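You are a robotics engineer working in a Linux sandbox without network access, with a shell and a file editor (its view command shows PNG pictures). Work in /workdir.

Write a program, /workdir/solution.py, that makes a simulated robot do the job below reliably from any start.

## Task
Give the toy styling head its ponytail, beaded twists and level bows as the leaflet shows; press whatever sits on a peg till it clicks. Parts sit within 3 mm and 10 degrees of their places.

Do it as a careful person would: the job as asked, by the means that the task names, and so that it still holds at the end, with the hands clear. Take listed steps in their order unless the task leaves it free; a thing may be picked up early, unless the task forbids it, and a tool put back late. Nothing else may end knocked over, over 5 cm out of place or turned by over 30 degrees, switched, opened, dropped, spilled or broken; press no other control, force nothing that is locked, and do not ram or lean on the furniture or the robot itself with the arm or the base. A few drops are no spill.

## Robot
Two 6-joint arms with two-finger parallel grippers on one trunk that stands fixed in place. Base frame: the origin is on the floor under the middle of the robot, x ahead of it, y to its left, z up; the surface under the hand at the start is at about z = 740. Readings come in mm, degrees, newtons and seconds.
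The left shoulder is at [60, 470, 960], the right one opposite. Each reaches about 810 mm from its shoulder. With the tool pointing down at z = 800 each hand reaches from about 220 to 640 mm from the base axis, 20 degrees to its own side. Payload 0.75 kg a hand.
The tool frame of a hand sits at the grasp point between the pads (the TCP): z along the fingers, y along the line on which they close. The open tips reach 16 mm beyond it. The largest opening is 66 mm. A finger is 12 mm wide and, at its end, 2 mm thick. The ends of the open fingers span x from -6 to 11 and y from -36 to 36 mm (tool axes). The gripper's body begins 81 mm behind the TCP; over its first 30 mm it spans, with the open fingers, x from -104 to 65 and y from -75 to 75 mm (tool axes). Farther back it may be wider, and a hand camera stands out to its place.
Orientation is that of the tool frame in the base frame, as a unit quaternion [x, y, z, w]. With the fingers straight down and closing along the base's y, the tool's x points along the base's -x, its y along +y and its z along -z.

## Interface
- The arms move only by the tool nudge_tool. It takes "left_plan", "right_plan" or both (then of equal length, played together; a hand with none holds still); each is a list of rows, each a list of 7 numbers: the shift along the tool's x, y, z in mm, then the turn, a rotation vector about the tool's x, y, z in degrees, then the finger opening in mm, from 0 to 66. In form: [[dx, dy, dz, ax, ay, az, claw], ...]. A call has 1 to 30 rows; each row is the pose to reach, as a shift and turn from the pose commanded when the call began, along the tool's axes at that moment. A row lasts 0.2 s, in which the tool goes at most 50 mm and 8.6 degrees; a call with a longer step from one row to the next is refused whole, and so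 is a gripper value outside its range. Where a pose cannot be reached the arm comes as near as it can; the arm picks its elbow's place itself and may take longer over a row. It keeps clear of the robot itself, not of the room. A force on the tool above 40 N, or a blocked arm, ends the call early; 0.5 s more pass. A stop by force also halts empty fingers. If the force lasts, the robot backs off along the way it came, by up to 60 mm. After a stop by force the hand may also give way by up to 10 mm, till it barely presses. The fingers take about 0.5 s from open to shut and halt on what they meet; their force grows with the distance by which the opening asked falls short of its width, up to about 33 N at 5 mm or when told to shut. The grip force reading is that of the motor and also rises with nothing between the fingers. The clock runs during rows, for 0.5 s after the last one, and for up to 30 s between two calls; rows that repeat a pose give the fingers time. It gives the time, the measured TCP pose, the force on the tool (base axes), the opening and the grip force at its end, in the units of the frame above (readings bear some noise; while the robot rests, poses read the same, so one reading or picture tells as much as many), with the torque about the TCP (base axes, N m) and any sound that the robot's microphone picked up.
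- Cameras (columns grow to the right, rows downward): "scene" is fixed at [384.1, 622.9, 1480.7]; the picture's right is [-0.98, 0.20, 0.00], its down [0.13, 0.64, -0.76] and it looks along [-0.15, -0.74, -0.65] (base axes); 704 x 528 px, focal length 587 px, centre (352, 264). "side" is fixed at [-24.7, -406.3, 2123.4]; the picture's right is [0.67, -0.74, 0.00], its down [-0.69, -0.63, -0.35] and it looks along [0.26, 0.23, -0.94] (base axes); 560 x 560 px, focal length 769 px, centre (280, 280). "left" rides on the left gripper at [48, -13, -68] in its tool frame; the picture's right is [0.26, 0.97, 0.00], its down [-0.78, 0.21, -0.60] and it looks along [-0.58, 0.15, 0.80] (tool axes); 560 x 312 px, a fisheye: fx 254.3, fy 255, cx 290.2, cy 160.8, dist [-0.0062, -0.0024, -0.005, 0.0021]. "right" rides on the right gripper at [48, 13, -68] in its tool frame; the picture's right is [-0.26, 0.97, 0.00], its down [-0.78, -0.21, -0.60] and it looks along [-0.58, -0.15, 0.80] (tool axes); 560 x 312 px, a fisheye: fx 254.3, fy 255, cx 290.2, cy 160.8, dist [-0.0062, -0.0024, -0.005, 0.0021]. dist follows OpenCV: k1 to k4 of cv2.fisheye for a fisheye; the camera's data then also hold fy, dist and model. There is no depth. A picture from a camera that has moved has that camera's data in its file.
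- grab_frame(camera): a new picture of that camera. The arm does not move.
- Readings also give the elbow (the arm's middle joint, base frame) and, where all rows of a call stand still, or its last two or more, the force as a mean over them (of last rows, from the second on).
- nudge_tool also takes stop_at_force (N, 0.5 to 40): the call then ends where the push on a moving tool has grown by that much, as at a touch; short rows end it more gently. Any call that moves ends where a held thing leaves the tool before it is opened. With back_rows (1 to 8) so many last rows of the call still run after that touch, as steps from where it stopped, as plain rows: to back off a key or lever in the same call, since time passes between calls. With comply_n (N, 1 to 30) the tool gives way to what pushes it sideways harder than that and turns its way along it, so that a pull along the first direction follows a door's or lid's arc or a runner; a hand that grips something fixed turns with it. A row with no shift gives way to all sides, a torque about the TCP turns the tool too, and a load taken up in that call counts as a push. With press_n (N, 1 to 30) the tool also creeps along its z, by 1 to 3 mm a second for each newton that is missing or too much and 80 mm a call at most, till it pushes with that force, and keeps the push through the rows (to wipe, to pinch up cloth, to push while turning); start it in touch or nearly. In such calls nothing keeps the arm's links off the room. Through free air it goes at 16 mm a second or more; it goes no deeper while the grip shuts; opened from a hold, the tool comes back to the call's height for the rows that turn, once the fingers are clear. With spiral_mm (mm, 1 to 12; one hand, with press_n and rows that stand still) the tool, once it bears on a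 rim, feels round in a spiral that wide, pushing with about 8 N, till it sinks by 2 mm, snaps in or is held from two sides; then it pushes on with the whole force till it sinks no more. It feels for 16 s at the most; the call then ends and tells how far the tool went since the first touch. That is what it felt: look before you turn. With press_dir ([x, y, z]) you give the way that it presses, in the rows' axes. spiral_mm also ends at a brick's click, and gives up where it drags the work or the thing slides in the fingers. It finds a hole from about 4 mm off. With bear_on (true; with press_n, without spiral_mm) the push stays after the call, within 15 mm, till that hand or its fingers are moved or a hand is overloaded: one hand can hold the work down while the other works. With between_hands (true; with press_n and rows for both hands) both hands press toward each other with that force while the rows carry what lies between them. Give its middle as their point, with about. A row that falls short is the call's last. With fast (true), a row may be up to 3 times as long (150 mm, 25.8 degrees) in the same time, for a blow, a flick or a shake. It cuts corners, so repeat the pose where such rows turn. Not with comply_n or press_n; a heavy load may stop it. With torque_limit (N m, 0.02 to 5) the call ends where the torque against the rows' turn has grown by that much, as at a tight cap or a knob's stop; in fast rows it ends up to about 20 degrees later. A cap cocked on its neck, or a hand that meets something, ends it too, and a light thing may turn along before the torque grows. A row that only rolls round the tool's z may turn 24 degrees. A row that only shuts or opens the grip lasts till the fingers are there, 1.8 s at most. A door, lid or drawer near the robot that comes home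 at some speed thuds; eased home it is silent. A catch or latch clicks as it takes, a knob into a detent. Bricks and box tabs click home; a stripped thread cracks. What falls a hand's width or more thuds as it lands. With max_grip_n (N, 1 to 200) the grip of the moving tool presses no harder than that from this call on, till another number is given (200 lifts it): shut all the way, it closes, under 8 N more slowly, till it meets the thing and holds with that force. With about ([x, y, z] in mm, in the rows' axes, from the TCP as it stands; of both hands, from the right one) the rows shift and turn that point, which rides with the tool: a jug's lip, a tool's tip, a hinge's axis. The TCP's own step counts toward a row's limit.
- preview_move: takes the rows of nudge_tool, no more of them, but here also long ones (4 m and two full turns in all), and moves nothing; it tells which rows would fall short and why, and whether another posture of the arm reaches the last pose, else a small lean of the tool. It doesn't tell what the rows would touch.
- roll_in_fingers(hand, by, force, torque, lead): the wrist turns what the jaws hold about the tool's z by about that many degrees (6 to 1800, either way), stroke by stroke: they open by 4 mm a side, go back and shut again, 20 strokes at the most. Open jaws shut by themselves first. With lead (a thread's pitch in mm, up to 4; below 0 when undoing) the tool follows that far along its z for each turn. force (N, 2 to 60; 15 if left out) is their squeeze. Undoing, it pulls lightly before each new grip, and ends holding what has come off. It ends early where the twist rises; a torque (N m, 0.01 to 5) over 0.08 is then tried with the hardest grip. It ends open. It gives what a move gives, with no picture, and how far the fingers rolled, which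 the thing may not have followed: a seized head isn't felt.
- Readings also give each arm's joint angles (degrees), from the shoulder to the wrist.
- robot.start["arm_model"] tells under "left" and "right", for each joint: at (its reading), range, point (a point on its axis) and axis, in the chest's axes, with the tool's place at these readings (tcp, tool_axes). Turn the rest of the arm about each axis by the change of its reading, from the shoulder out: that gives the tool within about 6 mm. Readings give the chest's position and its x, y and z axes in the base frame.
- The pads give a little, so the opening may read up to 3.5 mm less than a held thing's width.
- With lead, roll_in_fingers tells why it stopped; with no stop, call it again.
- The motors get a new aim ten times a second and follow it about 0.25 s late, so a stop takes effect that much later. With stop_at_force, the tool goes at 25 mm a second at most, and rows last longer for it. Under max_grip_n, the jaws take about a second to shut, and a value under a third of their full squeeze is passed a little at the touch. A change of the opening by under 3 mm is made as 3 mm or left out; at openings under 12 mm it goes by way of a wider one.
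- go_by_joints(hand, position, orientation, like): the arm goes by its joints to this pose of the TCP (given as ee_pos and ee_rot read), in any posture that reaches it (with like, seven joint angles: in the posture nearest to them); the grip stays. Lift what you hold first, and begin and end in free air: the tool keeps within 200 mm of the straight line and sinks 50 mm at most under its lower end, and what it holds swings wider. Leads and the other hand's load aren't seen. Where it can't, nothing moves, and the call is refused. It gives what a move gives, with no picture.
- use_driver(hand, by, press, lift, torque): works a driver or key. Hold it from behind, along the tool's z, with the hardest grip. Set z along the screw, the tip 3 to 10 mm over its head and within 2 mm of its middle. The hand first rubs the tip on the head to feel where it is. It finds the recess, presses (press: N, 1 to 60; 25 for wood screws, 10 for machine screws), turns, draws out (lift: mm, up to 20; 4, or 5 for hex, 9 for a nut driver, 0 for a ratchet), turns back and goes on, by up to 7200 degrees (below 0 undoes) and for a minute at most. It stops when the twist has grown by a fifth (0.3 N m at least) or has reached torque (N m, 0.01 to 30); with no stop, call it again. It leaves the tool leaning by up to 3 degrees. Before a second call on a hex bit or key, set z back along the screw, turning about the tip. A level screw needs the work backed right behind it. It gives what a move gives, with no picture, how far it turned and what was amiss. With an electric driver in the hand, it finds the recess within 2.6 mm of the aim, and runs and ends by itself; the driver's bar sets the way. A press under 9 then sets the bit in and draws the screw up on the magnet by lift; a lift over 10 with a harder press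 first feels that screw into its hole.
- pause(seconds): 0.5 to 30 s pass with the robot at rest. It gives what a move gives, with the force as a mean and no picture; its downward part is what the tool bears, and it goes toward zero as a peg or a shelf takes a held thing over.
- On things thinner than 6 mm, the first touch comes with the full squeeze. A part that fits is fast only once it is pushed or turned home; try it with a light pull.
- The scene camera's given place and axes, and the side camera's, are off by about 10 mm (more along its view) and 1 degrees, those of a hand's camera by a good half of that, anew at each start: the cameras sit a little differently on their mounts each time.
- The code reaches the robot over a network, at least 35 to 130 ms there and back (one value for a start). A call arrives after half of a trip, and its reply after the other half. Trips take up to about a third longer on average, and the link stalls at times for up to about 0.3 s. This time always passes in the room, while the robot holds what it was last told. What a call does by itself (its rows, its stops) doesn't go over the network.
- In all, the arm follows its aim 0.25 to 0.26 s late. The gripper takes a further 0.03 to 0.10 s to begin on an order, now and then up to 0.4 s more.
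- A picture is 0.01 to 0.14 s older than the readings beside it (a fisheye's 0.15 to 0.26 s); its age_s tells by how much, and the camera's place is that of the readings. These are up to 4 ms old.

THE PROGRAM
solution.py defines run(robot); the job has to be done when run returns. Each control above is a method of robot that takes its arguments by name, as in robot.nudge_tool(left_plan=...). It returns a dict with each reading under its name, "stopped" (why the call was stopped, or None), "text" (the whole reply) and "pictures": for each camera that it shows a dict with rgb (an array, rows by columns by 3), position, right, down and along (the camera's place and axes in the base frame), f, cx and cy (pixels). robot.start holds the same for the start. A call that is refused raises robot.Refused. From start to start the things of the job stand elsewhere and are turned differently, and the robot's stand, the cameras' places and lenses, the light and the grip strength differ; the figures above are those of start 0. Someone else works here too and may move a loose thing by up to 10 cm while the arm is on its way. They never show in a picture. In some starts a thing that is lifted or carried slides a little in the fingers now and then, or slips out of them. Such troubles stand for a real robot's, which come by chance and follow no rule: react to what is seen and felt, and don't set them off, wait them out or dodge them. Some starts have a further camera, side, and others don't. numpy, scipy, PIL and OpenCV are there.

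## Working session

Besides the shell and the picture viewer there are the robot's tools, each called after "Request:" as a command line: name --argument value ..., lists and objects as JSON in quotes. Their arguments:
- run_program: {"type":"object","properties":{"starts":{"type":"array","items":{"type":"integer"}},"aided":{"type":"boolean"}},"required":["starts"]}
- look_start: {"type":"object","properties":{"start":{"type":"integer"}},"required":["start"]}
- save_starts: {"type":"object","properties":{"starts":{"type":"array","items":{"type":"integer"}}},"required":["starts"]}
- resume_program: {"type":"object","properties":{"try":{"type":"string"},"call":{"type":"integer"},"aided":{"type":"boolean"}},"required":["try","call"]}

Start 0 reads:
t: 0.0
left_ee_pos: [264.2, 118.4, 1066.8]
left_ee_rot: [0.001, 1.0, 0.007, -0.003]
left_contact_force: [0.4, -0.2, 0.6]
left_ft_torque: [0.02, -0.02, 0.01]
left_finger_gap: 66.0
left_grip_force: 0.1
left_joint angles: [59.9, 10.0, 0.0, 76.0, 0.0, 94.9, 59.7]
left_elbow: [114.9, 374.1, 1245.0]
right_ee_pos: [270.6, -99.6, 1065.7]
right_ee_rot: [-0.003, 1.0, -0.006, -0.004]
right_contact_force: [0.0, 0.4, -0.6]
right_ft_torque: [0.0, -0.03, 0.03]
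right_finger_gap: 66.0
right_grip_force: 0.0
right_joint angles: [60.3, 14.0, 0.0, 70.5, 0.1, 96.4, 59.9]
right_elbow: [124.9, -357.2, 1237.0]
chest position: [-0.0, -0.1, 960.1]
chest axes: [[1.0, 0.0004, 0.0], [-0.0004, 1.0, 0.0], [0.0, 0.0, 1.0]]
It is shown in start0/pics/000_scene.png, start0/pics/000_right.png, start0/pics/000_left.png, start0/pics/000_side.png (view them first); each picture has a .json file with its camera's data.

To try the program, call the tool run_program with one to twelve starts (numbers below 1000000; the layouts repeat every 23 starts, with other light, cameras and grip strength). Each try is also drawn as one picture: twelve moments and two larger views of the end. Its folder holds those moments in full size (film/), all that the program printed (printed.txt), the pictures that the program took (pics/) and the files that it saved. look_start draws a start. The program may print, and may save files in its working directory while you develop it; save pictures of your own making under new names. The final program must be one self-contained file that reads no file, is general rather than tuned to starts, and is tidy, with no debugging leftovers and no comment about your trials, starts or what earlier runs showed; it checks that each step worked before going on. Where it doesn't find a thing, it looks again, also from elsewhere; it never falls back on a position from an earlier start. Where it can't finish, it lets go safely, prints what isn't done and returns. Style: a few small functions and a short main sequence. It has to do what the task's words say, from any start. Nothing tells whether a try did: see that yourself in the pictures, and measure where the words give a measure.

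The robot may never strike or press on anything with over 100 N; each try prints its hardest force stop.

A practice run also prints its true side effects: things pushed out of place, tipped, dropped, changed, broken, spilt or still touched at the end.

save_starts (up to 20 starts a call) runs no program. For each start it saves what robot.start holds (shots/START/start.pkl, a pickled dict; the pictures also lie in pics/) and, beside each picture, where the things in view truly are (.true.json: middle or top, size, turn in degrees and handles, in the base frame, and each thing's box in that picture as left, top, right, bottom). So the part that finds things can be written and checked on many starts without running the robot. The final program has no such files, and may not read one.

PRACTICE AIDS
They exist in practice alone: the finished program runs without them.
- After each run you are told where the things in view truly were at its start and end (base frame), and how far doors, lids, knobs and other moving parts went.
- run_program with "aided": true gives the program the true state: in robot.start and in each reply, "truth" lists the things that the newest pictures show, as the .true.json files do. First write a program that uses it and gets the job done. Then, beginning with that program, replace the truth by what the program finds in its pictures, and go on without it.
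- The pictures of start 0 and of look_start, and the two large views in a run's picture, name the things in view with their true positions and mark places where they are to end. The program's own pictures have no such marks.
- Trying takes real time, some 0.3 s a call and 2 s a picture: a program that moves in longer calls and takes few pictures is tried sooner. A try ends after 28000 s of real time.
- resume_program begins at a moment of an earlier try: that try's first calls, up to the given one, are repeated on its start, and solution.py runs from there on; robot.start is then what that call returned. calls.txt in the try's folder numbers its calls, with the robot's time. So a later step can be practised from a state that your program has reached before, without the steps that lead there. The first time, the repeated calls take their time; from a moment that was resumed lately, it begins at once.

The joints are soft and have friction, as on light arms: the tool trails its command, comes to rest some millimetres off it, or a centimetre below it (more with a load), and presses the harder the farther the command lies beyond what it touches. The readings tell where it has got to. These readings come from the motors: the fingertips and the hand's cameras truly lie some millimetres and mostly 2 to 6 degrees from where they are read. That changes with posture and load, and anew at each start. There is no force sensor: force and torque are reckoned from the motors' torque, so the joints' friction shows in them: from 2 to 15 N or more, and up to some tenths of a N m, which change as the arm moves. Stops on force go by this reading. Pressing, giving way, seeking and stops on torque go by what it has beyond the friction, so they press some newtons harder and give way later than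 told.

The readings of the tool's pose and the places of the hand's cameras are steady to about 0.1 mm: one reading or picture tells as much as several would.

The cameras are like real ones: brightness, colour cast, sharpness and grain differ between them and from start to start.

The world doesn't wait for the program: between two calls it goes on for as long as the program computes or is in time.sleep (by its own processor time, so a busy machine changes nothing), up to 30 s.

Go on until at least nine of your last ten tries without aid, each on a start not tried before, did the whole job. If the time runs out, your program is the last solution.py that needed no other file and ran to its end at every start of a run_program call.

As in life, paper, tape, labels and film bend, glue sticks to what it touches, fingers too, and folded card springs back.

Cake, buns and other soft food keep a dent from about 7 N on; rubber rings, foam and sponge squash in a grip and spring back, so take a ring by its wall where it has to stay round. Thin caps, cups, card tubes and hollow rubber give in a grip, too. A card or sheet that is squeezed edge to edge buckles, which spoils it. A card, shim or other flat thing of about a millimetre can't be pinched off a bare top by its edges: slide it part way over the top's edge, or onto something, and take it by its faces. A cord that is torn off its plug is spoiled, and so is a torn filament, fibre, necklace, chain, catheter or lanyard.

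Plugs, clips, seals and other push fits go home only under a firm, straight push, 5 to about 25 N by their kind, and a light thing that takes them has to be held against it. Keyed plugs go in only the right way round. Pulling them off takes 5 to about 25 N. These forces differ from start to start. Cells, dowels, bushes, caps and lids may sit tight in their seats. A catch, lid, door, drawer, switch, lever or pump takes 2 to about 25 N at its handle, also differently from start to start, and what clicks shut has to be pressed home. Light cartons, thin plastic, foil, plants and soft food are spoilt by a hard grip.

```bash
cd /workdir; ls -laR . | head -50; for f in start0/pics/*.json; do echo $f; cat $f; echo; done; nproc; free -g; python3 -c "import cv2, scipy, numpy; print(cv2.__version__, scipy.__version__, numpy.__version__)"; pip list 2>/dev/null
```

```text
.:
total 16
drwxr-xr-x  4 agent agent 4096 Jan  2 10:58 .
drwxr-xr-x 22 root  root  4096 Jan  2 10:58 ..
drwxr-xr-x  2 agent agent 4096 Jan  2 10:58 pics
drwxr-xr-x  3 agent agent 4096 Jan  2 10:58 start0

./pics:
total 8
drwxr-xr-x 2 agent agent 4096 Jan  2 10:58 .
drwxr-xr-x 4 agent agent 4096 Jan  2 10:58 ..

./start0:
total 12
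drwxr-xr-x 3 agent agent 4096 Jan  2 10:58 .
drwxr-xr-x 4 agent agent 4096 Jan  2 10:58 ..
drwxr-xr-x 2 agent agent 4096 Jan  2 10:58 pics

./start0/pics:
total 1536
drwxr-xr-x 2 agent agent   4096 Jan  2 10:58 .
drwxr-xr-x 3 agent agent   4096 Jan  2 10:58 ..
-rw-r--r-- 1 agent agent    272 Jan  1  1970 000_left.json
-rw-r--r-- 1 agent agent 264101 Jan  1  1970 000_left.png
-rw-r--r-- 1 agent agent    274 Jan  1  1970 000_right.json
-rw-r--r-- 1 agent agent 251585 Jan  1  1970 000_right.png
-rw-r--r-- 1 agent agent    194 Jan  1  1970 000_scene.json
-rw-r--r-- 1 agent agent 584308 Jan  1  1970 000_scene.png
-rw-r--r-- 1 agent agent    196 Jan  1  1970 000_side.json
-rw-r--r-- 1 agent agent 442347 Jan  1  1970 000_side.png
start0/pics/000_left.json
{"position": [218.1, 106.6, 1133.8], "right": [-0.2531, 0.9673, 0.015], "down": [0.7798, 0.1947, 0.5949], "along": [0.5726, 0.1623, -0.8036], "f": 254.3, "cx": 290.2, "cy": 160.8, "fy": 255.0, "dist": [-0.0062, -0.0024, -0.005, 0.0021], "model": "fisheye", "age_s": 0.185}
start0/pics/000_right.json
{"position": [224.2, -86.9, 1134.0], "right": [0.2506, 0.968, -0.0142], "down": [0.7813, -0.1935, 0.5935], "along": [0.5718, -0.1598, -0.8047], "f": 254.3, "cx": 290.2, "cy": 160.8, "fy": 255.0, "dist": [-0.0062, -0.0024, -0.005, 0.0021], "model": "fisheye", "age_s": 0.176}
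start0/pics/000_scene.json
{"position": [384.1, 622.9, 1480.7], "right": [-0.9808, 0.1951, 0.0], "down": [0.1276, 0.6414, -0.7565], "along": [-0.1476, -0.742, -0.654], "f": 586.6, "cx": 352.0, "cy": 264.0, "age_s": 0.063}
start0/pics/000_side.json
{"position": [-24.7, -406.3, 2123.4], "right": [0.6715, -0.741, 0.0], "down": [-0.6949, -0.6297, -0.3472], "along": [0.2573, 0.2332, -0.9378], "f": 769.3, "cx": 280.0, "cy": 280.0, "age_s": 0.082}
2
               total        used        free      shared  buff/cache   available
Mem:               3           0           3           0           0           3
Swap:              0           0           0
4.12.0 1.16.1 2.3.5
```

View /workdir/start0/pics/000_scene.png

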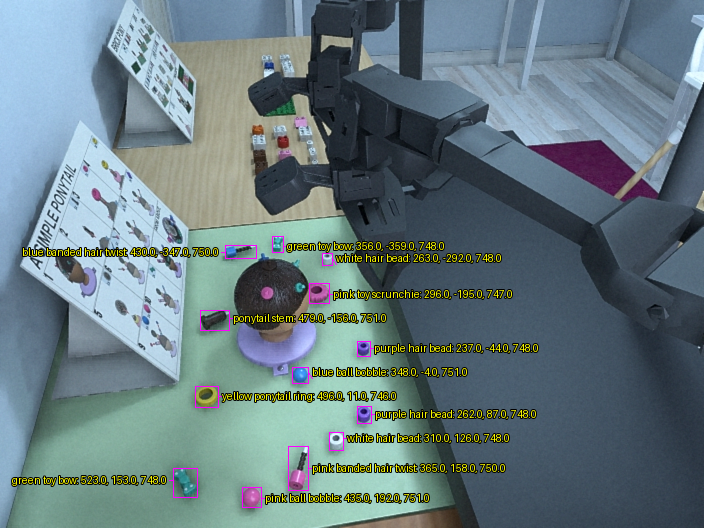

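View /workdir/start0/pics/000_side.png

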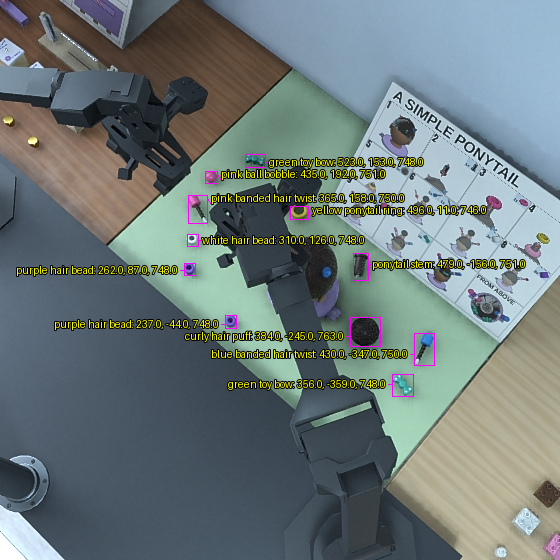

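View /workdir/start0/pics/000_left.png

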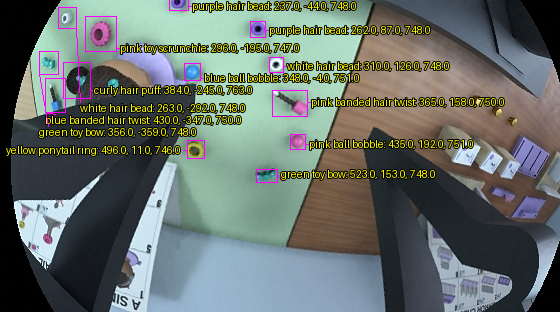

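View /workdir/start0/pics/000_right.png

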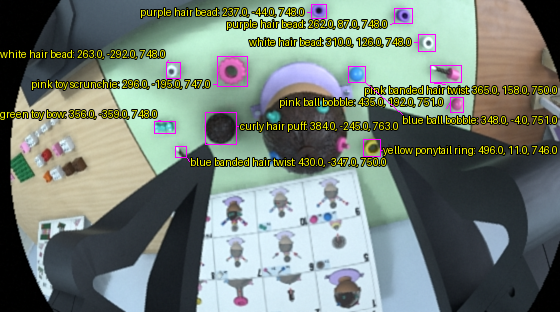

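Request:
save_starts --starts '[0,1,2,3,4,5,6,7,8,9,10,11]'

```text
shots/0: start.pkl, pics/000_scene.true.json, pics/000_right.true.json, pics/000_left.true.json, pics/000_side.true.json
shots/1: start.pkl, pics/000_scene.true.json, pics/000_right.true.json, pics/000_left.true.json, pics/000_side.true.json
shots/2: start.pkl, pics/000_scene.true.json, pics/000_right.true.json, pics/000_left.true.json, pics/000_side.true.json
shots/3: start.pkl, pics/000_scene.true.json, pics/000_right.true.json, pics/000_left.true.json, pics/000_side.true.json
shots/4: start.pkl, pics/000_scene.true.json, pics/000_right.true.json, pics/000_left.true.json, pics/000_side.true.json
shots/5: start.pkl, pics/000_scene.true.json, pics/000_right.true.json, pics/000_left.true.json, pics/000_side.true.json
shots/6: start.pkl, pics/000_scene.true.json, pics/000_right.true.json, pics/000_left.true.json, pics/000_side.true.json
shots/7: start.pkl, pics/000_scene.true.json, pics/000_right.true.json, pics/000_left.true.json, pics/000_side.true.json
shots/8: start.pkl, pics/000_scene.true.json, pics/000_right.true.json, pics/000_left.true.json, pics/000_side.true.json
shots/9: start.pkl, pics/000_scene.true.json, pics/000_right.true.json, pics/000_left.true.json, pics/000_side.true.json
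shots/10: start.pkl, pics/000_scene.true.json, pics/000_right.true.json, pics/000_left.true.json, pics/000_side.true.json
shots/11: start.pkl, pics/000_scene.true.json, pics/000_right.true.json, pics/000_left.true.json, pics/000_side.true.json
```

```bash
cd /workdir; ls -R shots/0; for f in shots/0/pics/*.true.json; do echo $f; cat $f; echo; done; python3 -c "
import pickle
s=pickle.load(open('shots/0/start.pkl','rb'))
for k,v in s.items():
    if k=='pictures':
        for c,p in v.items(): print(c,{a:(b if a!='rgb' else b.shape) for a,b in p.items()})
    else: print(k,v)
"
```

```text
shots/0:
pics
start.pkl

shots/0/pics:
000_left.json
000_left.png
000_left.true.json
000_right.json
000_right.png
000_right.true.json
000_scene.json
000_scene.png
000_scene.true.json
000_side.json
000_side.png
000_side.true.json
shots/0/pics/000_left.true.json
{"time_s": 0.0, "things": [{"name": "pink toy scrunchie", "centre": [296.0, -195.0, 747.0], "size": [45.0, 43.0, 15.0], "yaw": -14.0, "tilt": 0, "foot_top_z": [740.0, 755.0], "box": [85, 16, 116, 51]}, {"name": "yellow ponytail ring", "centre": [496.0, 11.0, 746.0], "size": [34.0, 32.0, 12.0], "yaw": 81.0, "tilt": 0, "foot_top_z": [740.0, 752.0], "box": [187, 140, 204, 158]}, {"name": "white hair bead", "centre": [263.0, -292.0, 748.0], "size": [21.0, 20.0, 16.0], "yaw": 105.0, "tilt": 0, "foot_top_z": [740.0, 755.0], "box": [58, 7, 76, 28]}, {"name": "purple hair bead", "centre": [262.0, 87.0, 748.0], "size": [21.0, 20.0, 16.0], "yaw": -123.0, "tilt": 0, "foot_top_z": [740.0, 755.0], "box": [250, 21, 265, 37]}, {"name": "white hair bead", "centre": [310.0, 126.0, 748.0], "size": [21.0, 20.0, 16.0], "yaw": 135.0, "tilt": 0, "foot_top_z": [740.0, 755.0], "box": [269, 57, 283, 72]}, {"name": "purple hair bead", "centre": [237.0, -44.0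, 748.0], "size": [21.0, 20.0, 16.0], "yaw": 88.0, "tilt": 0, "foot_top_z": [740.0, 755.0], "box": [169, -7, 188, 10]}, {"name": "ponytail stem", "centre": [479.0, -156.0, 751.0], "size": [27.0, 26.0, 48.0], "yaw": -60.0, "tilt": 95, "foot_top_z": [736.0, 766.0]}, {"name": "curly hair puff", "centre": [384.0, -245.0, 763.0], "size": [54.0, 54.0, 47.0], "yaw": -83.0, "tilt": 0, "foot_top_z": [740.0, 787.0], "box": [63, 62, 90, 98]}, {"name": "pink banded hair twist", "centre": [365.0, 158.0, 750.0], "size": [21.0, 21.0, 60.0], "yaw": -110.0, "tilt": 90, "foot_top_z": [740.0, 761.0], "box": [272, 90, 307, 116]}, {"name": "pink ball bobble", "centre": [435.0, 192.0, 751.0], "size": [25.0, 25.0, 22.0], "yaw": 39.0, "tilt": 0, "foot_top_z": [740.0, 761.0], "box": [290, 134, 305, 149]}, {"name": "blue banded hair twist", "centre": [430.0, -347.0, 750.0], "size": [21.0, 21.0, 60.0], "yaw": -166.0, "tilt": 90, "foot_top_z": [740.0, 761.0], "box": [45, 78, 65, 112]}, {"name": "blue ball bobble", "centre": [348.0, -4.0, 751.0], "size": [25.0, 25.0, 22.0], "yaw": 139.0, "tilt": 0, "foot_top_z": [740.0, 761.0], "box": [184, 63, 200, 80]}, {"name": "green toy bow", "centre": [523.0, 153.0, 748.0], "size": [39.0, 18.0, 16.0], "yaw": -62.0, "tilt": 0, "foot_top_z": [740.0, 755.0], "box": [256, 169, 277, 182]}, {"name": "green toy bow", "centre": [356.0, -359.0, 748.0], "size": [39.0, 18.0, 16.0], "yaw": 78.0, "tilt": 0, "foot_top_z": [740.0, 755.0], "box": [39, 51, 58, 74]}]}
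shots/0/pics/000_right.true.json
{"time_s": 0.0, "things": [{"name": "pink toy scrunchie", "centre": [296.0, -195.0, 747.0], "size": [45.0, 43.0, 15.0], "yaw": -14.0, "tilt": 0, "foot_top_z": [740.0, 755.0], "box": [217, 56, 247, 86]}, {"name": "yellow ponytail ring", "centre": [496.0, 11.0, 746.0], "size": [34.0, 32.0, 12.0], "yaw": 81.0, "tilt": 0, "foot_top_z": [740.0, 752.0], "box": [363, 139, 380, 156]}, {"name": "white hair bead", "centre": [263.0, -292.0, 748.0], "size": [21.0, 20.0, 16.0], "yaw": 105.0, "tilt": 0, "foot_top_z": [740.0, 755.0], "box": [166, 62, 180, 78]}, {"name": "purple hair bead", "centre": [262.0, 87.0, 748.0], "size": [21.0, 20.0, 16.0], "yaw": -123.0, "tilt": 0, "foot_top_z": [740.0, 755.0], "box": [394, 8, 412, 23]}, {"name": "white hair bead", "centre": [310.0, 126.0, 748.0], "size": [21.0, 20.0, 16.0], "yaw": 135.0, "tilt": 0, "foot_top_z": [740.0, 755.0], "box": [418, 34, 435, 51]}, {"name": "purple hair bead", "centre": [237.0, -44.0, 748.0], "size": [21.0, 20.0, 16.0], "yaw": 88.0, "tilt": 0, "foot_top_z": [740.0, 755.0], "box": [311, 4, 326, 18]}, {"name": "ponytail stem", "centre": [479.0, -156.0, 751.0], "size": [27.0, 26.0, 48.0], "yaw": -60.0, "tilt": 95, "foot_top_z": [736.0, 766.0]}, {"name": "curly hair puff", "centre": [384.0, -245.0, 763.0], "size": [54.0, 54.0, 47.0], "yaw": -83.0, "tilt": 0, "foot_top_z": [740.0, 787.0], "box": [205, 112, 236, 144]}, {"name": "pink banded hair twist", "centre": [365.0, 158.0, 750.0], "size": [21.0, 21.0, 60.0], "yaw": -110.0, "tilt": 90, "foot_top_z": [740.0, 761.0], "box": [430, 65, 461, 82]}, {"name": "pink ball bobble", "centre": [435.0, 192.0, 751.0], "size": [25.0, 25.0, 22.0], "yaw": 39.0, "tilt": 0, "foot_top_z": [740.0, 761.0], "box": [450, 97, 463, 112]}, {"name": "blue banded hair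 twist", "centre": [430.0, -347.0, 750.0], "size": [21.0, 21.0, 60.0], "yaw": -166.0, "tilt": 90, "foot_top_z": [740.0, 761.0], "box": [175, 146, 186, 157]}, {"name": "blue ball bobble", "centre": [348.0, -4.0, 751.0], "size": [25.0, 25.0, 22.0], "yaw": 139.0, "tilt": 0, "foot_top_z": [740.0, 761.0], "box": [348, 66, 365, 82]}, {"name": "green toy bow", "centre": [523.0, 153.0, 748.0], "size": [39.0, 18.0, 16.0], "yaw": -62.0, "tilt": 0, "foot_top_z": [740.0, 755.0]}, {"name": "green toy bow", "centre": [356.0, -359.0, 748.0], "size": [39.0, 18.0, 16.0], "yaw": 78.0, "tilt": 0, "foot_top_z": [740.0, 755.0], "box": [154, 121, 175, 133]}]}
shots/0/pics/000_scene.true.json
{"time_s": 0.0, "things": [{"name": "pink toy scrunchie", "centre": [296.0, -195.0, 747.0], "size": [45.0, 43.0, 15.0], "yaw": -14.0, "tilt": 0, "foot_top_z": [740.0, 755.0], "box": [309, 283, 329, 303]}, {"name": "yellow ponytail ring", "centre": [496.0, 11.0, 746.0], "size": [34.0, 32.0, 12.0], "yaw": 81.0, "tilt": 0, "foot_top_z": [740.0, 752.0], "box": [195, 386, 218, 407]}, {"name": "white hair bead", "centre": [263.0, -292.0, 748.0], "size": [21.0, 20.0, 16.0], "yaw": 105.0, "tilt": 0, "foot_top_z": [740.0, 755.0], "box": [322, 253, 332, 265]}, {"name": "purple hair bead", "centre": [262.0, 87.0, 748.0], "size": [21.0, 20.0, 16.0], "yaw": -123.0, "tilt": 0, "foot_top_z": [740.0, 755.0], "box": [357, 406, 371, 423]}, {"name": "white hair bead", "centre": [310.0, 126.0, 748.0], "size": [21.0, 20.0, 16.0], "yaw": 135.0, "tilt": 0, "foot_top_z": [740.0, 755.0], "box": [329, 432, 343, 450]}, {"name": "purple hair bead", "centre": [237.0, -44.0, 748.0], "size": [21.0, 20.0, 16.0], "yaw": 88.0, "tilt": 0, "foot_top_z": [740.0, 755.0], "box": [357, 341, 370, 356]}, {"name": "ponytail stem", "centre": [479.0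, -156.0, 751.0], "size": [27.0, 26.0, 48.0], "yaw": -60.0, "tilt": 95, "foot_top_z": [736.0, 766.0], "box": [200, 310, 229, 330]}, {"name": "curly hair puff", "centre": [384.0, -245.0, 763.0], "size": [54.0, 54.0, 47.0], "yaw": -83.0, "tilt": 0, "foot_top_z": [740.0, 787.0]}, {"name": "pink banded hair twist", "centre": [365.0, 158.0, 750.0], "size": [21.0, 21.0, 60.0], "yaw": -110.0, "tilt": 90, "foot_top_z": [740.0, 761.0], "box": [288, 446, 308, 490]}, {"name": "pink ball bobble", "centre": [435.0, 192.0, 751.0], "size": [25.0, 25.0, 22.0], "yaw": 39.0, "tilt": 0, "foot_top_z": [740.0, 761.0], "box": [242, 487, 261, 507]}, {"name": "blue banded hair twist", "centre": [430.0, -347.0, 750.0], "size": [21.0, 21.0, 60.0], "yaw": -166.0, "tilt": 90, "foot_top_z": [740.0, 761.0], "box": [225, 245, 256, 258]}, {"name": "blue ball bobble", "centre": [348.0, -4.0, 751.0], "size": [25.0, 25.0, 22.0], "yaw": 139.0, "tilt": 0, "foot_top_z": [740.0, 761.0], "box": [292, 367, 308, 383]}, {"name": "green toy bow", "centre": [523.0, 153.0, 748.0], "size": [39.0, 18.0, 16.0], "yaw": -62.0, "tilt": 0, "foot_top_z": [740.0, 755.0], "box": [173, 468, 197, 497]}, {"name": "green toy bow", "centre": [356.0, -359.0, 748.0], "size": [39.0, 18.0, 16.0], "yaw": 78.0, "tilt": 0, "foot_top_z": [740.0, 755.0], "box": [272, 236, 283, 252]}]}
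shots/0/pics/000_side.true.json
{"time_s": 0.0, "things": [{"name": "pink toy scrunchie", "centre": [296.0, -195.0, 747.0], "size": [45.0, 43.0, 15.0], "yaw": -14.0, "tilt": 0, "foot_top_z": [740.0, 755.0]}, {"name": "yellow ponytail ring", "centre": [496.0, 11.0, 746.0], "size": [34.0, 32.0, 12.0], "yaw": 81.0, "tilt": 0, "foot_top_z": [740.0, 752.0], "box": [290, 206, 308, 219]}, {"name": "white hair bead", "centre": [263.0, -292.0, 748.0], "size": [21.0, 20.0, 16.0], "yaw": 105.0, "tilt": 0, "foot_top_z": [740.0, 755.0]}, {"name": "purple hair bead", "centre": [262.0, 87.0, 748.0], "size": [21.0, 20.0, 16.0], "yaw": -123.0, "tilt": 0, "foot_top_z": [740.0, 755.0], "box": [184, 263, 195, 275]}, {"name": "white hair bead", "centre": [310.0, 126.0, 748.0], "size": [21.0, 20.0, 16.0], "yaw": 135.0, "tilt": 0, "foot_top_z": [740.0, 755.0], "box": [187, 234, 198, 246]}, {"name": "purple hair bead", "centre": [237.0, -44.0, 748.0], "size": [21.0, 20.0, 16.0], "yaw": 88.0, "tilt": 0, "foot_top_z": [740.0, 755.0], "box": [225, 315, 236, 328]}, {"name": "ponytail stem", "centre": [479.0, -156.0, 751.0], "size": [27.0, 26.0, 48.0], "yaw": -60.0, "tilt": 95, "foot_top_z": [736.0, 766.0], "box": [353, 253, 368, 280]}, {"name": "curly hair puff", "centre": [384.0, -245.0, 763.0], "size": [54.0, 54.0, 47.0], "yaw": -83.0, "tilt": 0, "foot_top_z": [740.0, 787.0], "box": [350, 317, 380, 346]}, {"name": "pink banded hair twist", "centre": [365.0, 158.0, 750.0], "size": [21.0, 21.0, 60.0], "yaw": -110.0, "tilt": 90, "foot_top_z": [740.0, 761.0], "box": [188, 195, 207, 223]}, {"name": "pink ball bobble", "centre": [435.0, 192.0, 751.0], "size": [25.0, 25.0, 22.0], "yaw": 39.0, "tilt": 0, "foot_top_z": [740.0, 761.0], "box": [205, 171, 217, 183]}, {"name": "blue banded hair twist", "centre":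 [430.0, -347.0, 750.0], "size": [21.0, 21.0, 60.0], "yaw": -166.0, "tilt": 90, "foot_top_z": [740.0, 761.0], "box": [414, 333, 434, 365]}, {"name": "blue ball bobble", "centre": [348.0, -4.0, 751.0], "size": [25.0, 25.0, 22.0], "yaw": 139.0, "tilt": 0, "foot_top_z": [740.0, 761.0]}, {"name": "green toy bow", "centre": [523.0, 153.0, 748.0], "size": [39.0, 18.0, 16.0], "yaw": -62.0, "tilt": 0, "foot_top_z": [740.0, 755.0], "box": [245, 154, 265, 167]}, {"name": "green toy bow", "centre": [356.0, -359.0, 748.0], "size": [39.0, 18.0, 16.0], "yaw": 78.0, "tilt": 0, "foot_top_z": [740.0, 755.0], "box": [392, 374, 413, 396]}]}
stopped None
text t: 0.0
left_ee_pos: [264.2, 118.4, 1066.8]
left_ee_rot: [0.001, 1.0, 0.007, -0.003]
left_contact_force: [0.4, -0.2, 0.6]
left_ft_torque: [0.02, -0.02, 0.01]
left_finger_gap: 66.0
left_grip_force: 0.1
left_joint angles: [59.9, 10.0, 0.0, 76.0, 0.0, 94.9, 59.7]
left_elbow: [114.9, 374.1, 1245.0]
right_ee_pos: [270.6, -99.6, 1065.7]
right_ee_rot: [-0.003, 1.0, -0.006, -0.004]
right_contact_force: [0.0, 0.4, -0.6]
right_ft_torque: [0.0, -0.03, 0.03]
right_finger_gap: 66.0
right_grip_force: 0.0
right_joint angles: [60.3, 14.0, 0.0, 70.5, 0.1, 96.4, 59.9]
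right_elbow: [124.9, -357.2, 1237.0]
chest position: [-0.0, -0.1, 960.1]
chest axes: [[1.0, 0.0004, 0.0], [-0.0004, 1.0, 0.0], [0.0, 0.0, 1.0]]
t 0.0
left_ee_pos [264.2, 118.4, 1066.8]
left_ee_rot [0.001, 1.0, 0.007, -0.003]
left_contact_force [0.4, -0.2, 0.6]
left_ft_torque [0.02, -0.02, 0.01]
left_finger_gap 66.0
left_grip_force 0.1
left_joint angles [59.9, 10.0, 0.0, 76.0, 0.0, 94.9, 59.7]
left_elbow [114.9, 374.1, 1245.0]
right_ee_pos [270.6, -99.6, 1065.7]
right_ee_rot [-0.003, 1.0, -0.006, -0.004]
right_contact_force [0.0, 0.4, -0.6]
right_ft_torque [0.0, -0.03, 0.03]
right_finger_gap 66.0
right_grip_force 0.0
right_joint angles [60.3, 14.0, 0.0, 70.5, 0.1, 96.4, 59.9]
right_elbow [124.9, -357.2, 1237.0]
chest position [-0.0, -0.1, 960.1]
chest axes [[1.0, 0.0004, 0.0], [-0.0004, 1.0, 0.0], [0.0, 0.0, 1.0]]
scene {'position': array([ 384.1,  622.9, 1480.7]), 'right': array([-0.9808,  0.1951,  0.    ]), 'down': array([ 0.1276,  0.6414, -0.7565]), 'along': array([-0.1476, -0.742 , -0.654 ]), 'f': 586.6, 'cx': 352.0, 'cy': 264.0, 'age_s': 0.063, 'rgb': (528, 704, 3)}
right {'position': array([ 224.2,  -86.9, 1134. ]), 'right': array([ 0.2506,  0.968 , -0.0142]), 'down': array([ 0.7813, -0.1935,  0.5935]), 'along': array([ 0.5718, -0.1598, -0.8047]), 'f': 254.3, 'cx': 290.2, 'cy': 160.8, 'fy': 255.0, 'dist': array([-0.0062, -0.0024, -0.005 ,  0.0021]), 'model': 'fisheye', 'age_s': 0.176, 'rgb': (312, 560, 3)}
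left {'position': array([ 218.1,  106.6, 1133.8]), 'right': array([-0.2531,  0.9673,  0.015 ]), 'down': array([0.7798, 0.1947, 0.5949]), 'along': array([ 0.5726,  0.1623, -0.8036]), 'f': 254.3, 'cx': 290.2, 'cy': 160.8, 'fy': 255.0, 'dist': array([-0.0062, -0.0024, -0.005 ,  0.0021]), 'model': 'fisheye', 'age_s': 0.185, 'rgb': (312, 560, 3)}
side {'position': array([ -24.7, -406.3, 2123.4]), 'right': array([ 0.6715, -0.741 ,  0.    ]), 'down': array([-0.6949, -0.6297, -0.3472]), 'along': array([ 0.2573,  0.2332, -0.9378]), 'f': 769.3, 'cx': 280.0, 'cy': 280.0, 'age_s': 0.082, 'rgb': (560, 560, 3)}
arm_model {'left': {'at': [59.88, 9.95, 0.0, 76.02, -0.03, 94.91, 59.69], 'range': [[-175.0, 175.0], [-104.0, 70.0], [0.0, 0.0], [2.0, 178.0], [-175.0, 175.0], [-105.0, 126.0], [-175.0, 175.0]], 'point': [[60.0, 470.0, -48.1], [60.0, 470.0, 0.0], [60.0, 470.0, 0.0], [115.5, 374.4, 285.2], [215.6, 201.8, 299.2], [265.6, 115.6, 306.2], [264.9, 117.0, 201.5]], 'axis': [[0.0, 0.0, -1.0], [0.865, 0.5018, 0.0], [0.0, 0.0, 0.0], [0.865, 0.5018, 0.0], [-0.5006, 0.8628, -0.0702], [0.865, 0.5018, 0.0005], [0.0074, -0.0137, 0.9999]], 'slides': [False, False, False, False, False, False, False], 'tcp': [264.2, 118.3, 106.5], 'tool_axes': [[-1.0, 0.0025, 0.0066], [0.0026, 0.9999, 0.0136], [-0.0066, 0.0137, -0.9999]]}, 'right': {'at': [60.33, 14.02, 0.0, 70.48, 0.07, 96.41, 59.95], 'range': [[-175.0, 175.0], [-104.0, 70.0], [0.0, 0.0], [2.0, 178.0], [-175.0, 175.0], [-105.0, 126.0], [-175.0, 175.0]], 'point': [[60.0, -470.0, -48.0], [60.0, -470.0, 0.0], [60.0, -470.0, 0.0], [124.6, -356.7, 276.6], [223.1, -183.7, 295.8], [272.4, -97.2, 305.4], [271.4, -98.6, 200.7]], 'axis': [[0.0, 0.0, 1.0], [-0.8689, 0.495, 0.0], [0.0, 0.0, 0.0], [-0.8689, 0.495, 0.0], [0.4927, 0.8649, 0.096], [-0.869, 0.4949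, 0.0013], [-0.0089, -0.0131, -0.9999]], 'slides': [False, False, False, False, False, False, False], 'tcp': [270.7, -99.8, 105.7], 'tool_axes': [[-0.9999, -0.006, 0.0082], [-0.0061, 0.9999, -0.0131], [-0.0081, -0.0131, -0.9999]]}}
```

```bash
cd /workdir; mkdir -p v; python3 -c "
import pickle, cv2, numpy as np
ims=[]
for i in range(12):
    s=pickle.load(open(f'shots/{i}/start.pkl','rb'))
    print(i, list(s['pictures']), s['left_ee_pos'], s['right_ee_pos'], s['chest position'], s['pictures']['scene']['position'])
    ims.append(s['pictures']['scene']['rgb'][:,:,::-1])
cv2.imwrite('v/a.png', np.vstack([np.hstack(ims[i*2:i*2+2]) for i in range(3)]))
cv2.imwrite('v/b.png', np.vstack([np.hstack(ims[6+i*2:6+i*2+2]) for i in range(3)]))
s=pickle.load(open(f'shots/0/start.pkl','rb'))
im=s['pictures']['side']['rgb'][70:350,320:560,::-1]
cv2.imwrite('v/c.png', cv2.resize(im,None,fx=4,fy=4,interpolation=cv2.INTER_CUBIC))
"
```

```text
0 ['scene', 'right', 'left', 'side'] [264.2, 118.4, 1066.8] [270.6, -99.6, 1065.7] [-0.0, -0.1, 960.1] [ 384.1  622.9 1480.7]
1 ['scene', 'right', 'left', 'side'] [284.7, 46.8, 1064.9] [309.7, -169.5, 1112.4] [-0.0, 0.1, 960.0] [  21.9 -862.9 1405.8]
2 ['scene', 'right', 'left', 'side'] [284.2, 48.3, 1064.9] [289.0, -204.6, 1133.7] [-0.1, 0.1, 960.1] [   6.6 -773.2 1479.8]
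3 ['scene', 'right', 'left', 'side'] [294.6, 196.5, 1143.4] [287.2, -24.6, 1065.5] [0.2, -0.1, 960.1] [ 195.6 -633.7 1439.1]
4 ['scene', 'right', 'left', 'side'] [293.9, 197.9, 1111.5] [287.9, -14.2, 1064.8] [0.1, 0.2, 959.9] [ 163.9 -715.1 1452.5]
5 ['scene', 'right', 'left', 'side'] [281.0, 66.5, 1091.8] [302.3, -182.6, 1113.1] [0.1, 0.1, 959.8] [  43.6 -641.7 1560.2]
6 ['scene', 'right', 'left', 'side'] [301.5, 186.1, 1113.1] [278.4, -75.2, 1065.8] [0.1, 0.1, 960.0] [ 589.6  394.8 1596.3]
7 ['scene', 'right', 'left', 'side'] [277.6, 76.4, 1065.2] [304.7, -178.4, 1117.3] [-0.1, 0.0, 960.0] [ 598.7  344.2 1661.1]
8 ['scene', 'right', 'left', 'side'] [310.8, 169.4, 1104.9] [268.5, -107.0, 1109.7] [-0.0, -0.0, 960.1] [ 204.4 -634.8 1600. ]
9 ['scene', 'right', 'left', 'side'] [273.5, 93.4, 1093.2] [288.0, -205.4, 1124.8] [0.1, -0.1, 960.2] [ 671.7 -585.9 1621.6]
10 ['scene', 'right', 'left', 'side'] [314.1, 162.5, 1066.0] [272.8, -93.1, 1066.1] [-0.0, -0.0, 959.7] [ 711.3 -336.7 1646. ]
11 ['scene', 'right', 'left', 'side'] [287.3, 24.4, 1064.9] [308.6, -333.0, 1156.2] [0.0, -0.1, 959.9] [  40.4 -806.5 1505.5]
```

View /workdir/v/a.png

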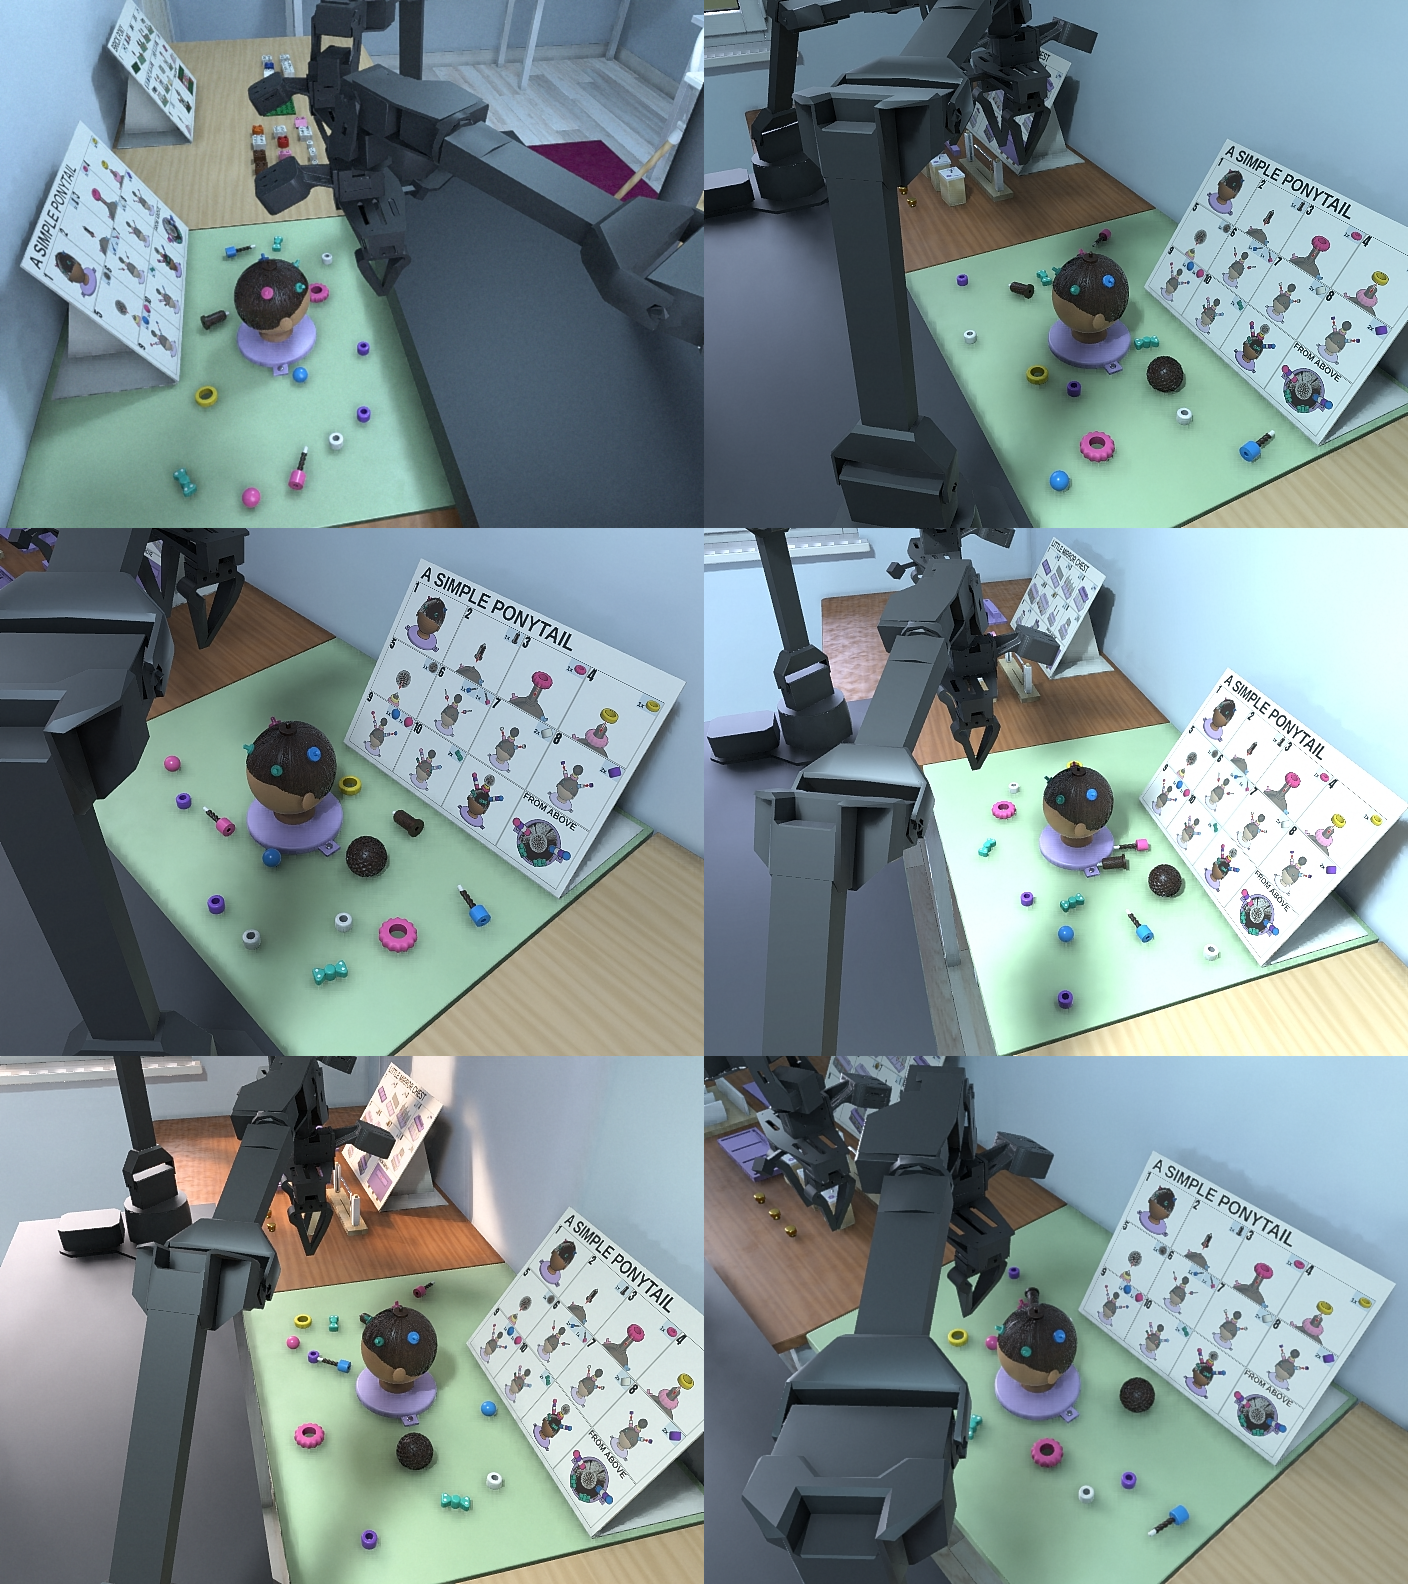

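View /workdir/v/b.png

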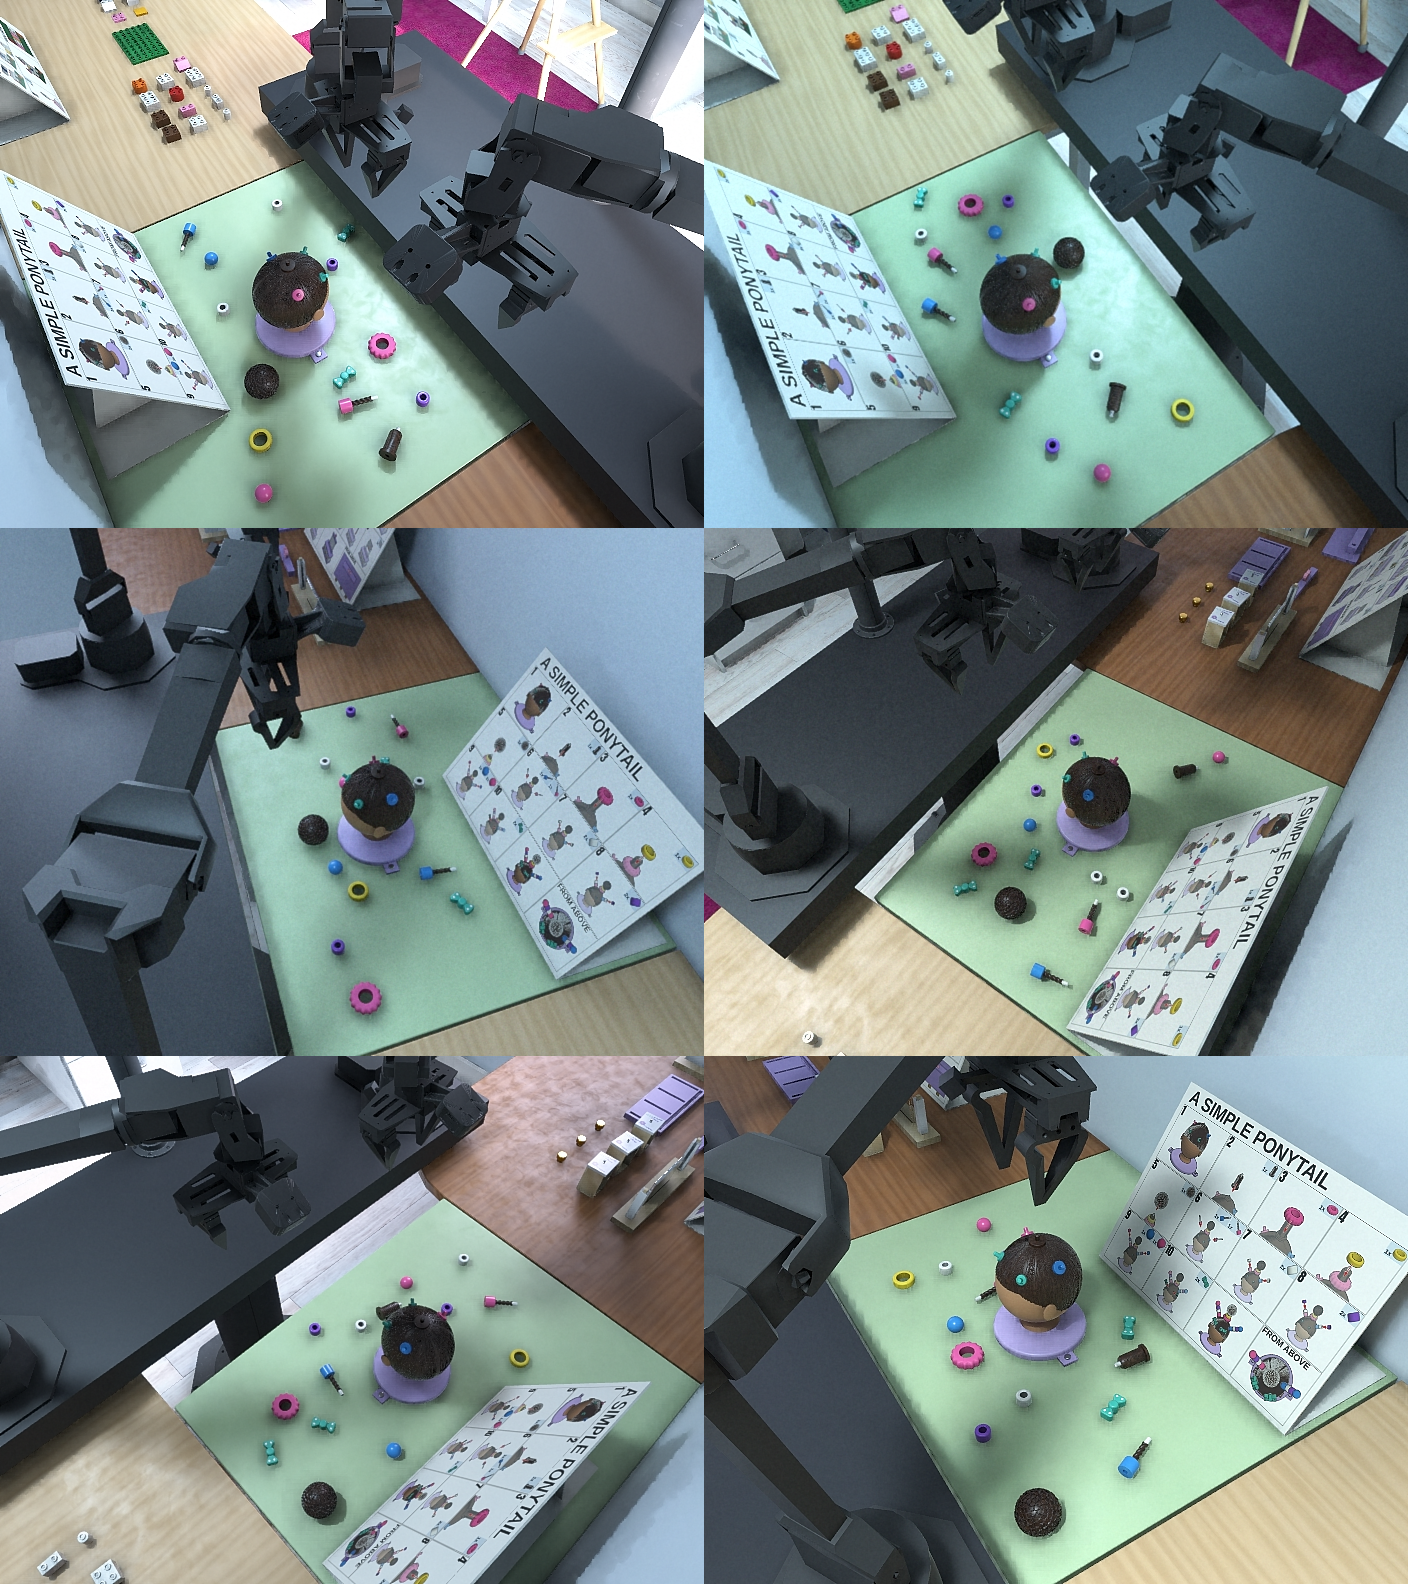

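View /workdir/v/c.png

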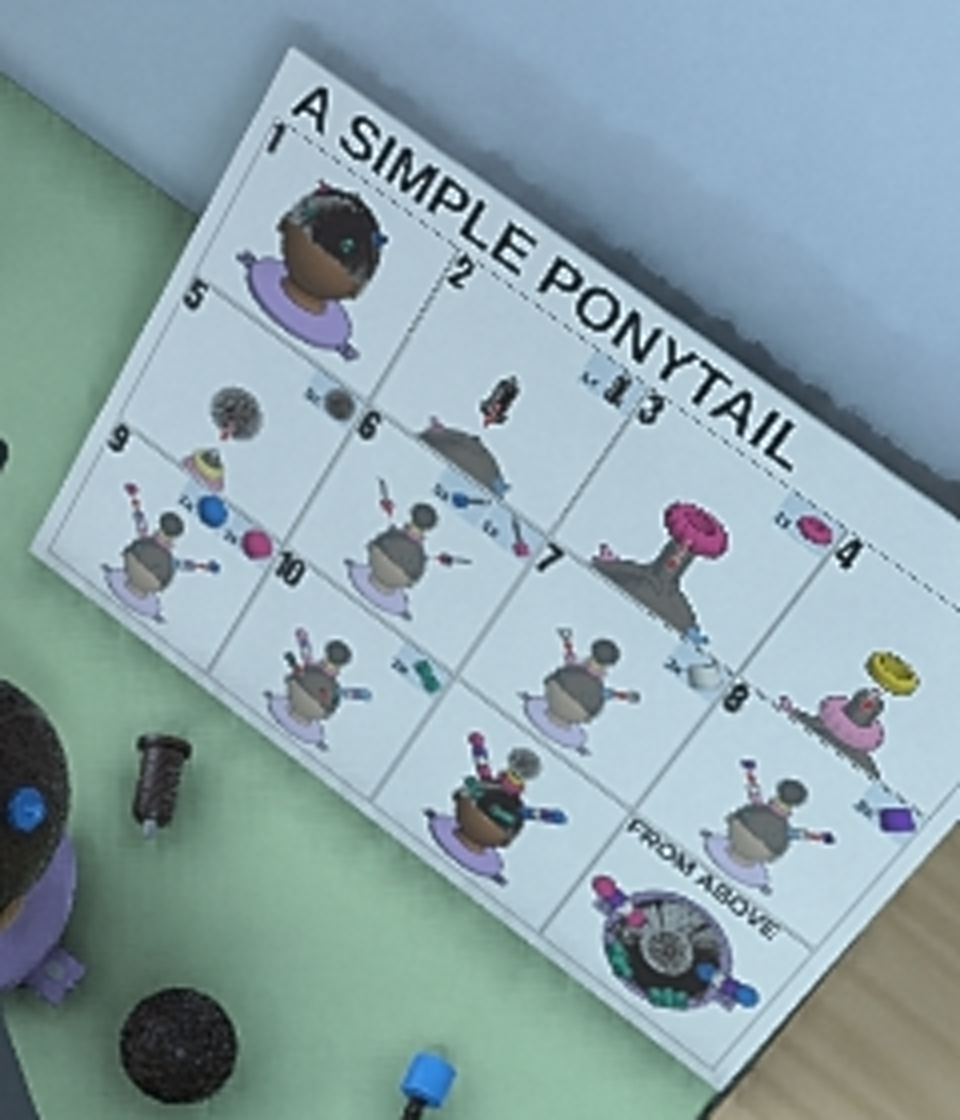

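Request:
save_starts --starts '[12,13,14,15,16,17,18,19,20,21,22,23,24,25]'

```text
shots/12: start.pkl, pics/000_scene.true.json, pics/000_right.true.json, pics/000_left.true.json, pics/000_side.true.json
shots/13: start.pkl, pics/000_scene.true.json, pics/000_right.true.json, pics/000_left.true.json, pics/000_side.true.json
shots/14: start.pkl, pics/000_scene.true.json, pics/000_right.true.json, pics/000_left.true.json, pics/000_side.true.json
shots/15: start.pkl, pics/000_scene.true.json, pics/000_right.true.json, pics/000_left.true.json, pics/000_side.true.json
shots/16: start.pkl, pics/000_scene.true.json, pics/000_right.true.json, pics/000_left.true.json, pics/000_side.true.json
shots/17: start.pkl, pics/000_scene.true.json, pics/000_right.true.json, pics/000_left.true.json, pics/000_side.true.json
shots/18: start.pkl, pics/000_scene.true.json, pics/000_right.true.json, pics/000_left.true.json, pics/000_side.true.json
shots/19: start.pkl, pics/000_scene.true.json, pics/000_right.true.json, pics/000_left.true.json, pics/000_side.true.json
shots/20: start.pkl, pics/000_scene.true.json, pics/000_right.true.json, pics/000_left.true.json, pics/000_side.true.json
shots/21: start.pkl, pics/000_scene.true.json, pics/000_right.true.json, pics/000_left.true.json, pics/000_side.true.json
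shots/22: start.pkl, pics/000_scene.true.json, pics/000_right.true.json, pics/000_left.true.json, pics/000_side.true.json
shots/23: start.pkl, pics/000_scene.true.json, pics/000_right.true.json, pics/000_left.true.json, pics/000_side.true.json
shots/24: start.pkl, pics/000_scene.true.json, pics/000_right.true.json, pics/000_left.true.json, pics/000_side.true.json
shots/25: start.pkl, pics/000_scene.true.json, pics/000_right.true.json, pics/000_left.true.json, pics/000_side.true.json
```

Request:
look_start --start 2

```text
t: 0.0
left_ee_pos: [284.2, 48.3, 1064.9]
left_ee_rot: [0.002, 1.0, 0.009, -0.004]
left_contact_force: [0.2, -0.4, -0.5]
left_ft_torque: [-0.03, -0.04, -0.02]
left_finger_gap: 66.1
left_grip_force: 0.1
left_joint angles: [62.0, 26.8, 0.0, 51.0, 0.0, 103.4, 61.7]
left_elbow: [148.1, 303.9, 1201.0]
right_ee_pos: [289.0, -204.6, 1133.7]
right_ee_rot: [0.0, 1.0, -0.004, -0.004]
right_contact_force: [-0.5, 0.2, 0.6]
right_ft_torque: [-0.02, 0.02, 0.01]
right_finger_gap: 66.1
right_grip_force: 0.1
right_joint angles: [49.2, 0.5, 0.0, 75.2, 0.1, 105.1, 49.1]
right_elbow: [101.0, -422.9, 1259.0]
chest position: [-0.1, 0.1, 960.1]
chest axes: [[1.0, 0.0, 0.0], [0.0, 1.0, 0.0], [0.0, 0.0, 1.0]]
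pictures: runs/003_start2/pics/000_scene.png, runs/003_start2/pics/000_right.png, runs/003_start2/pics/000_left.png, runs/003_start2/pics/000_side.png
```

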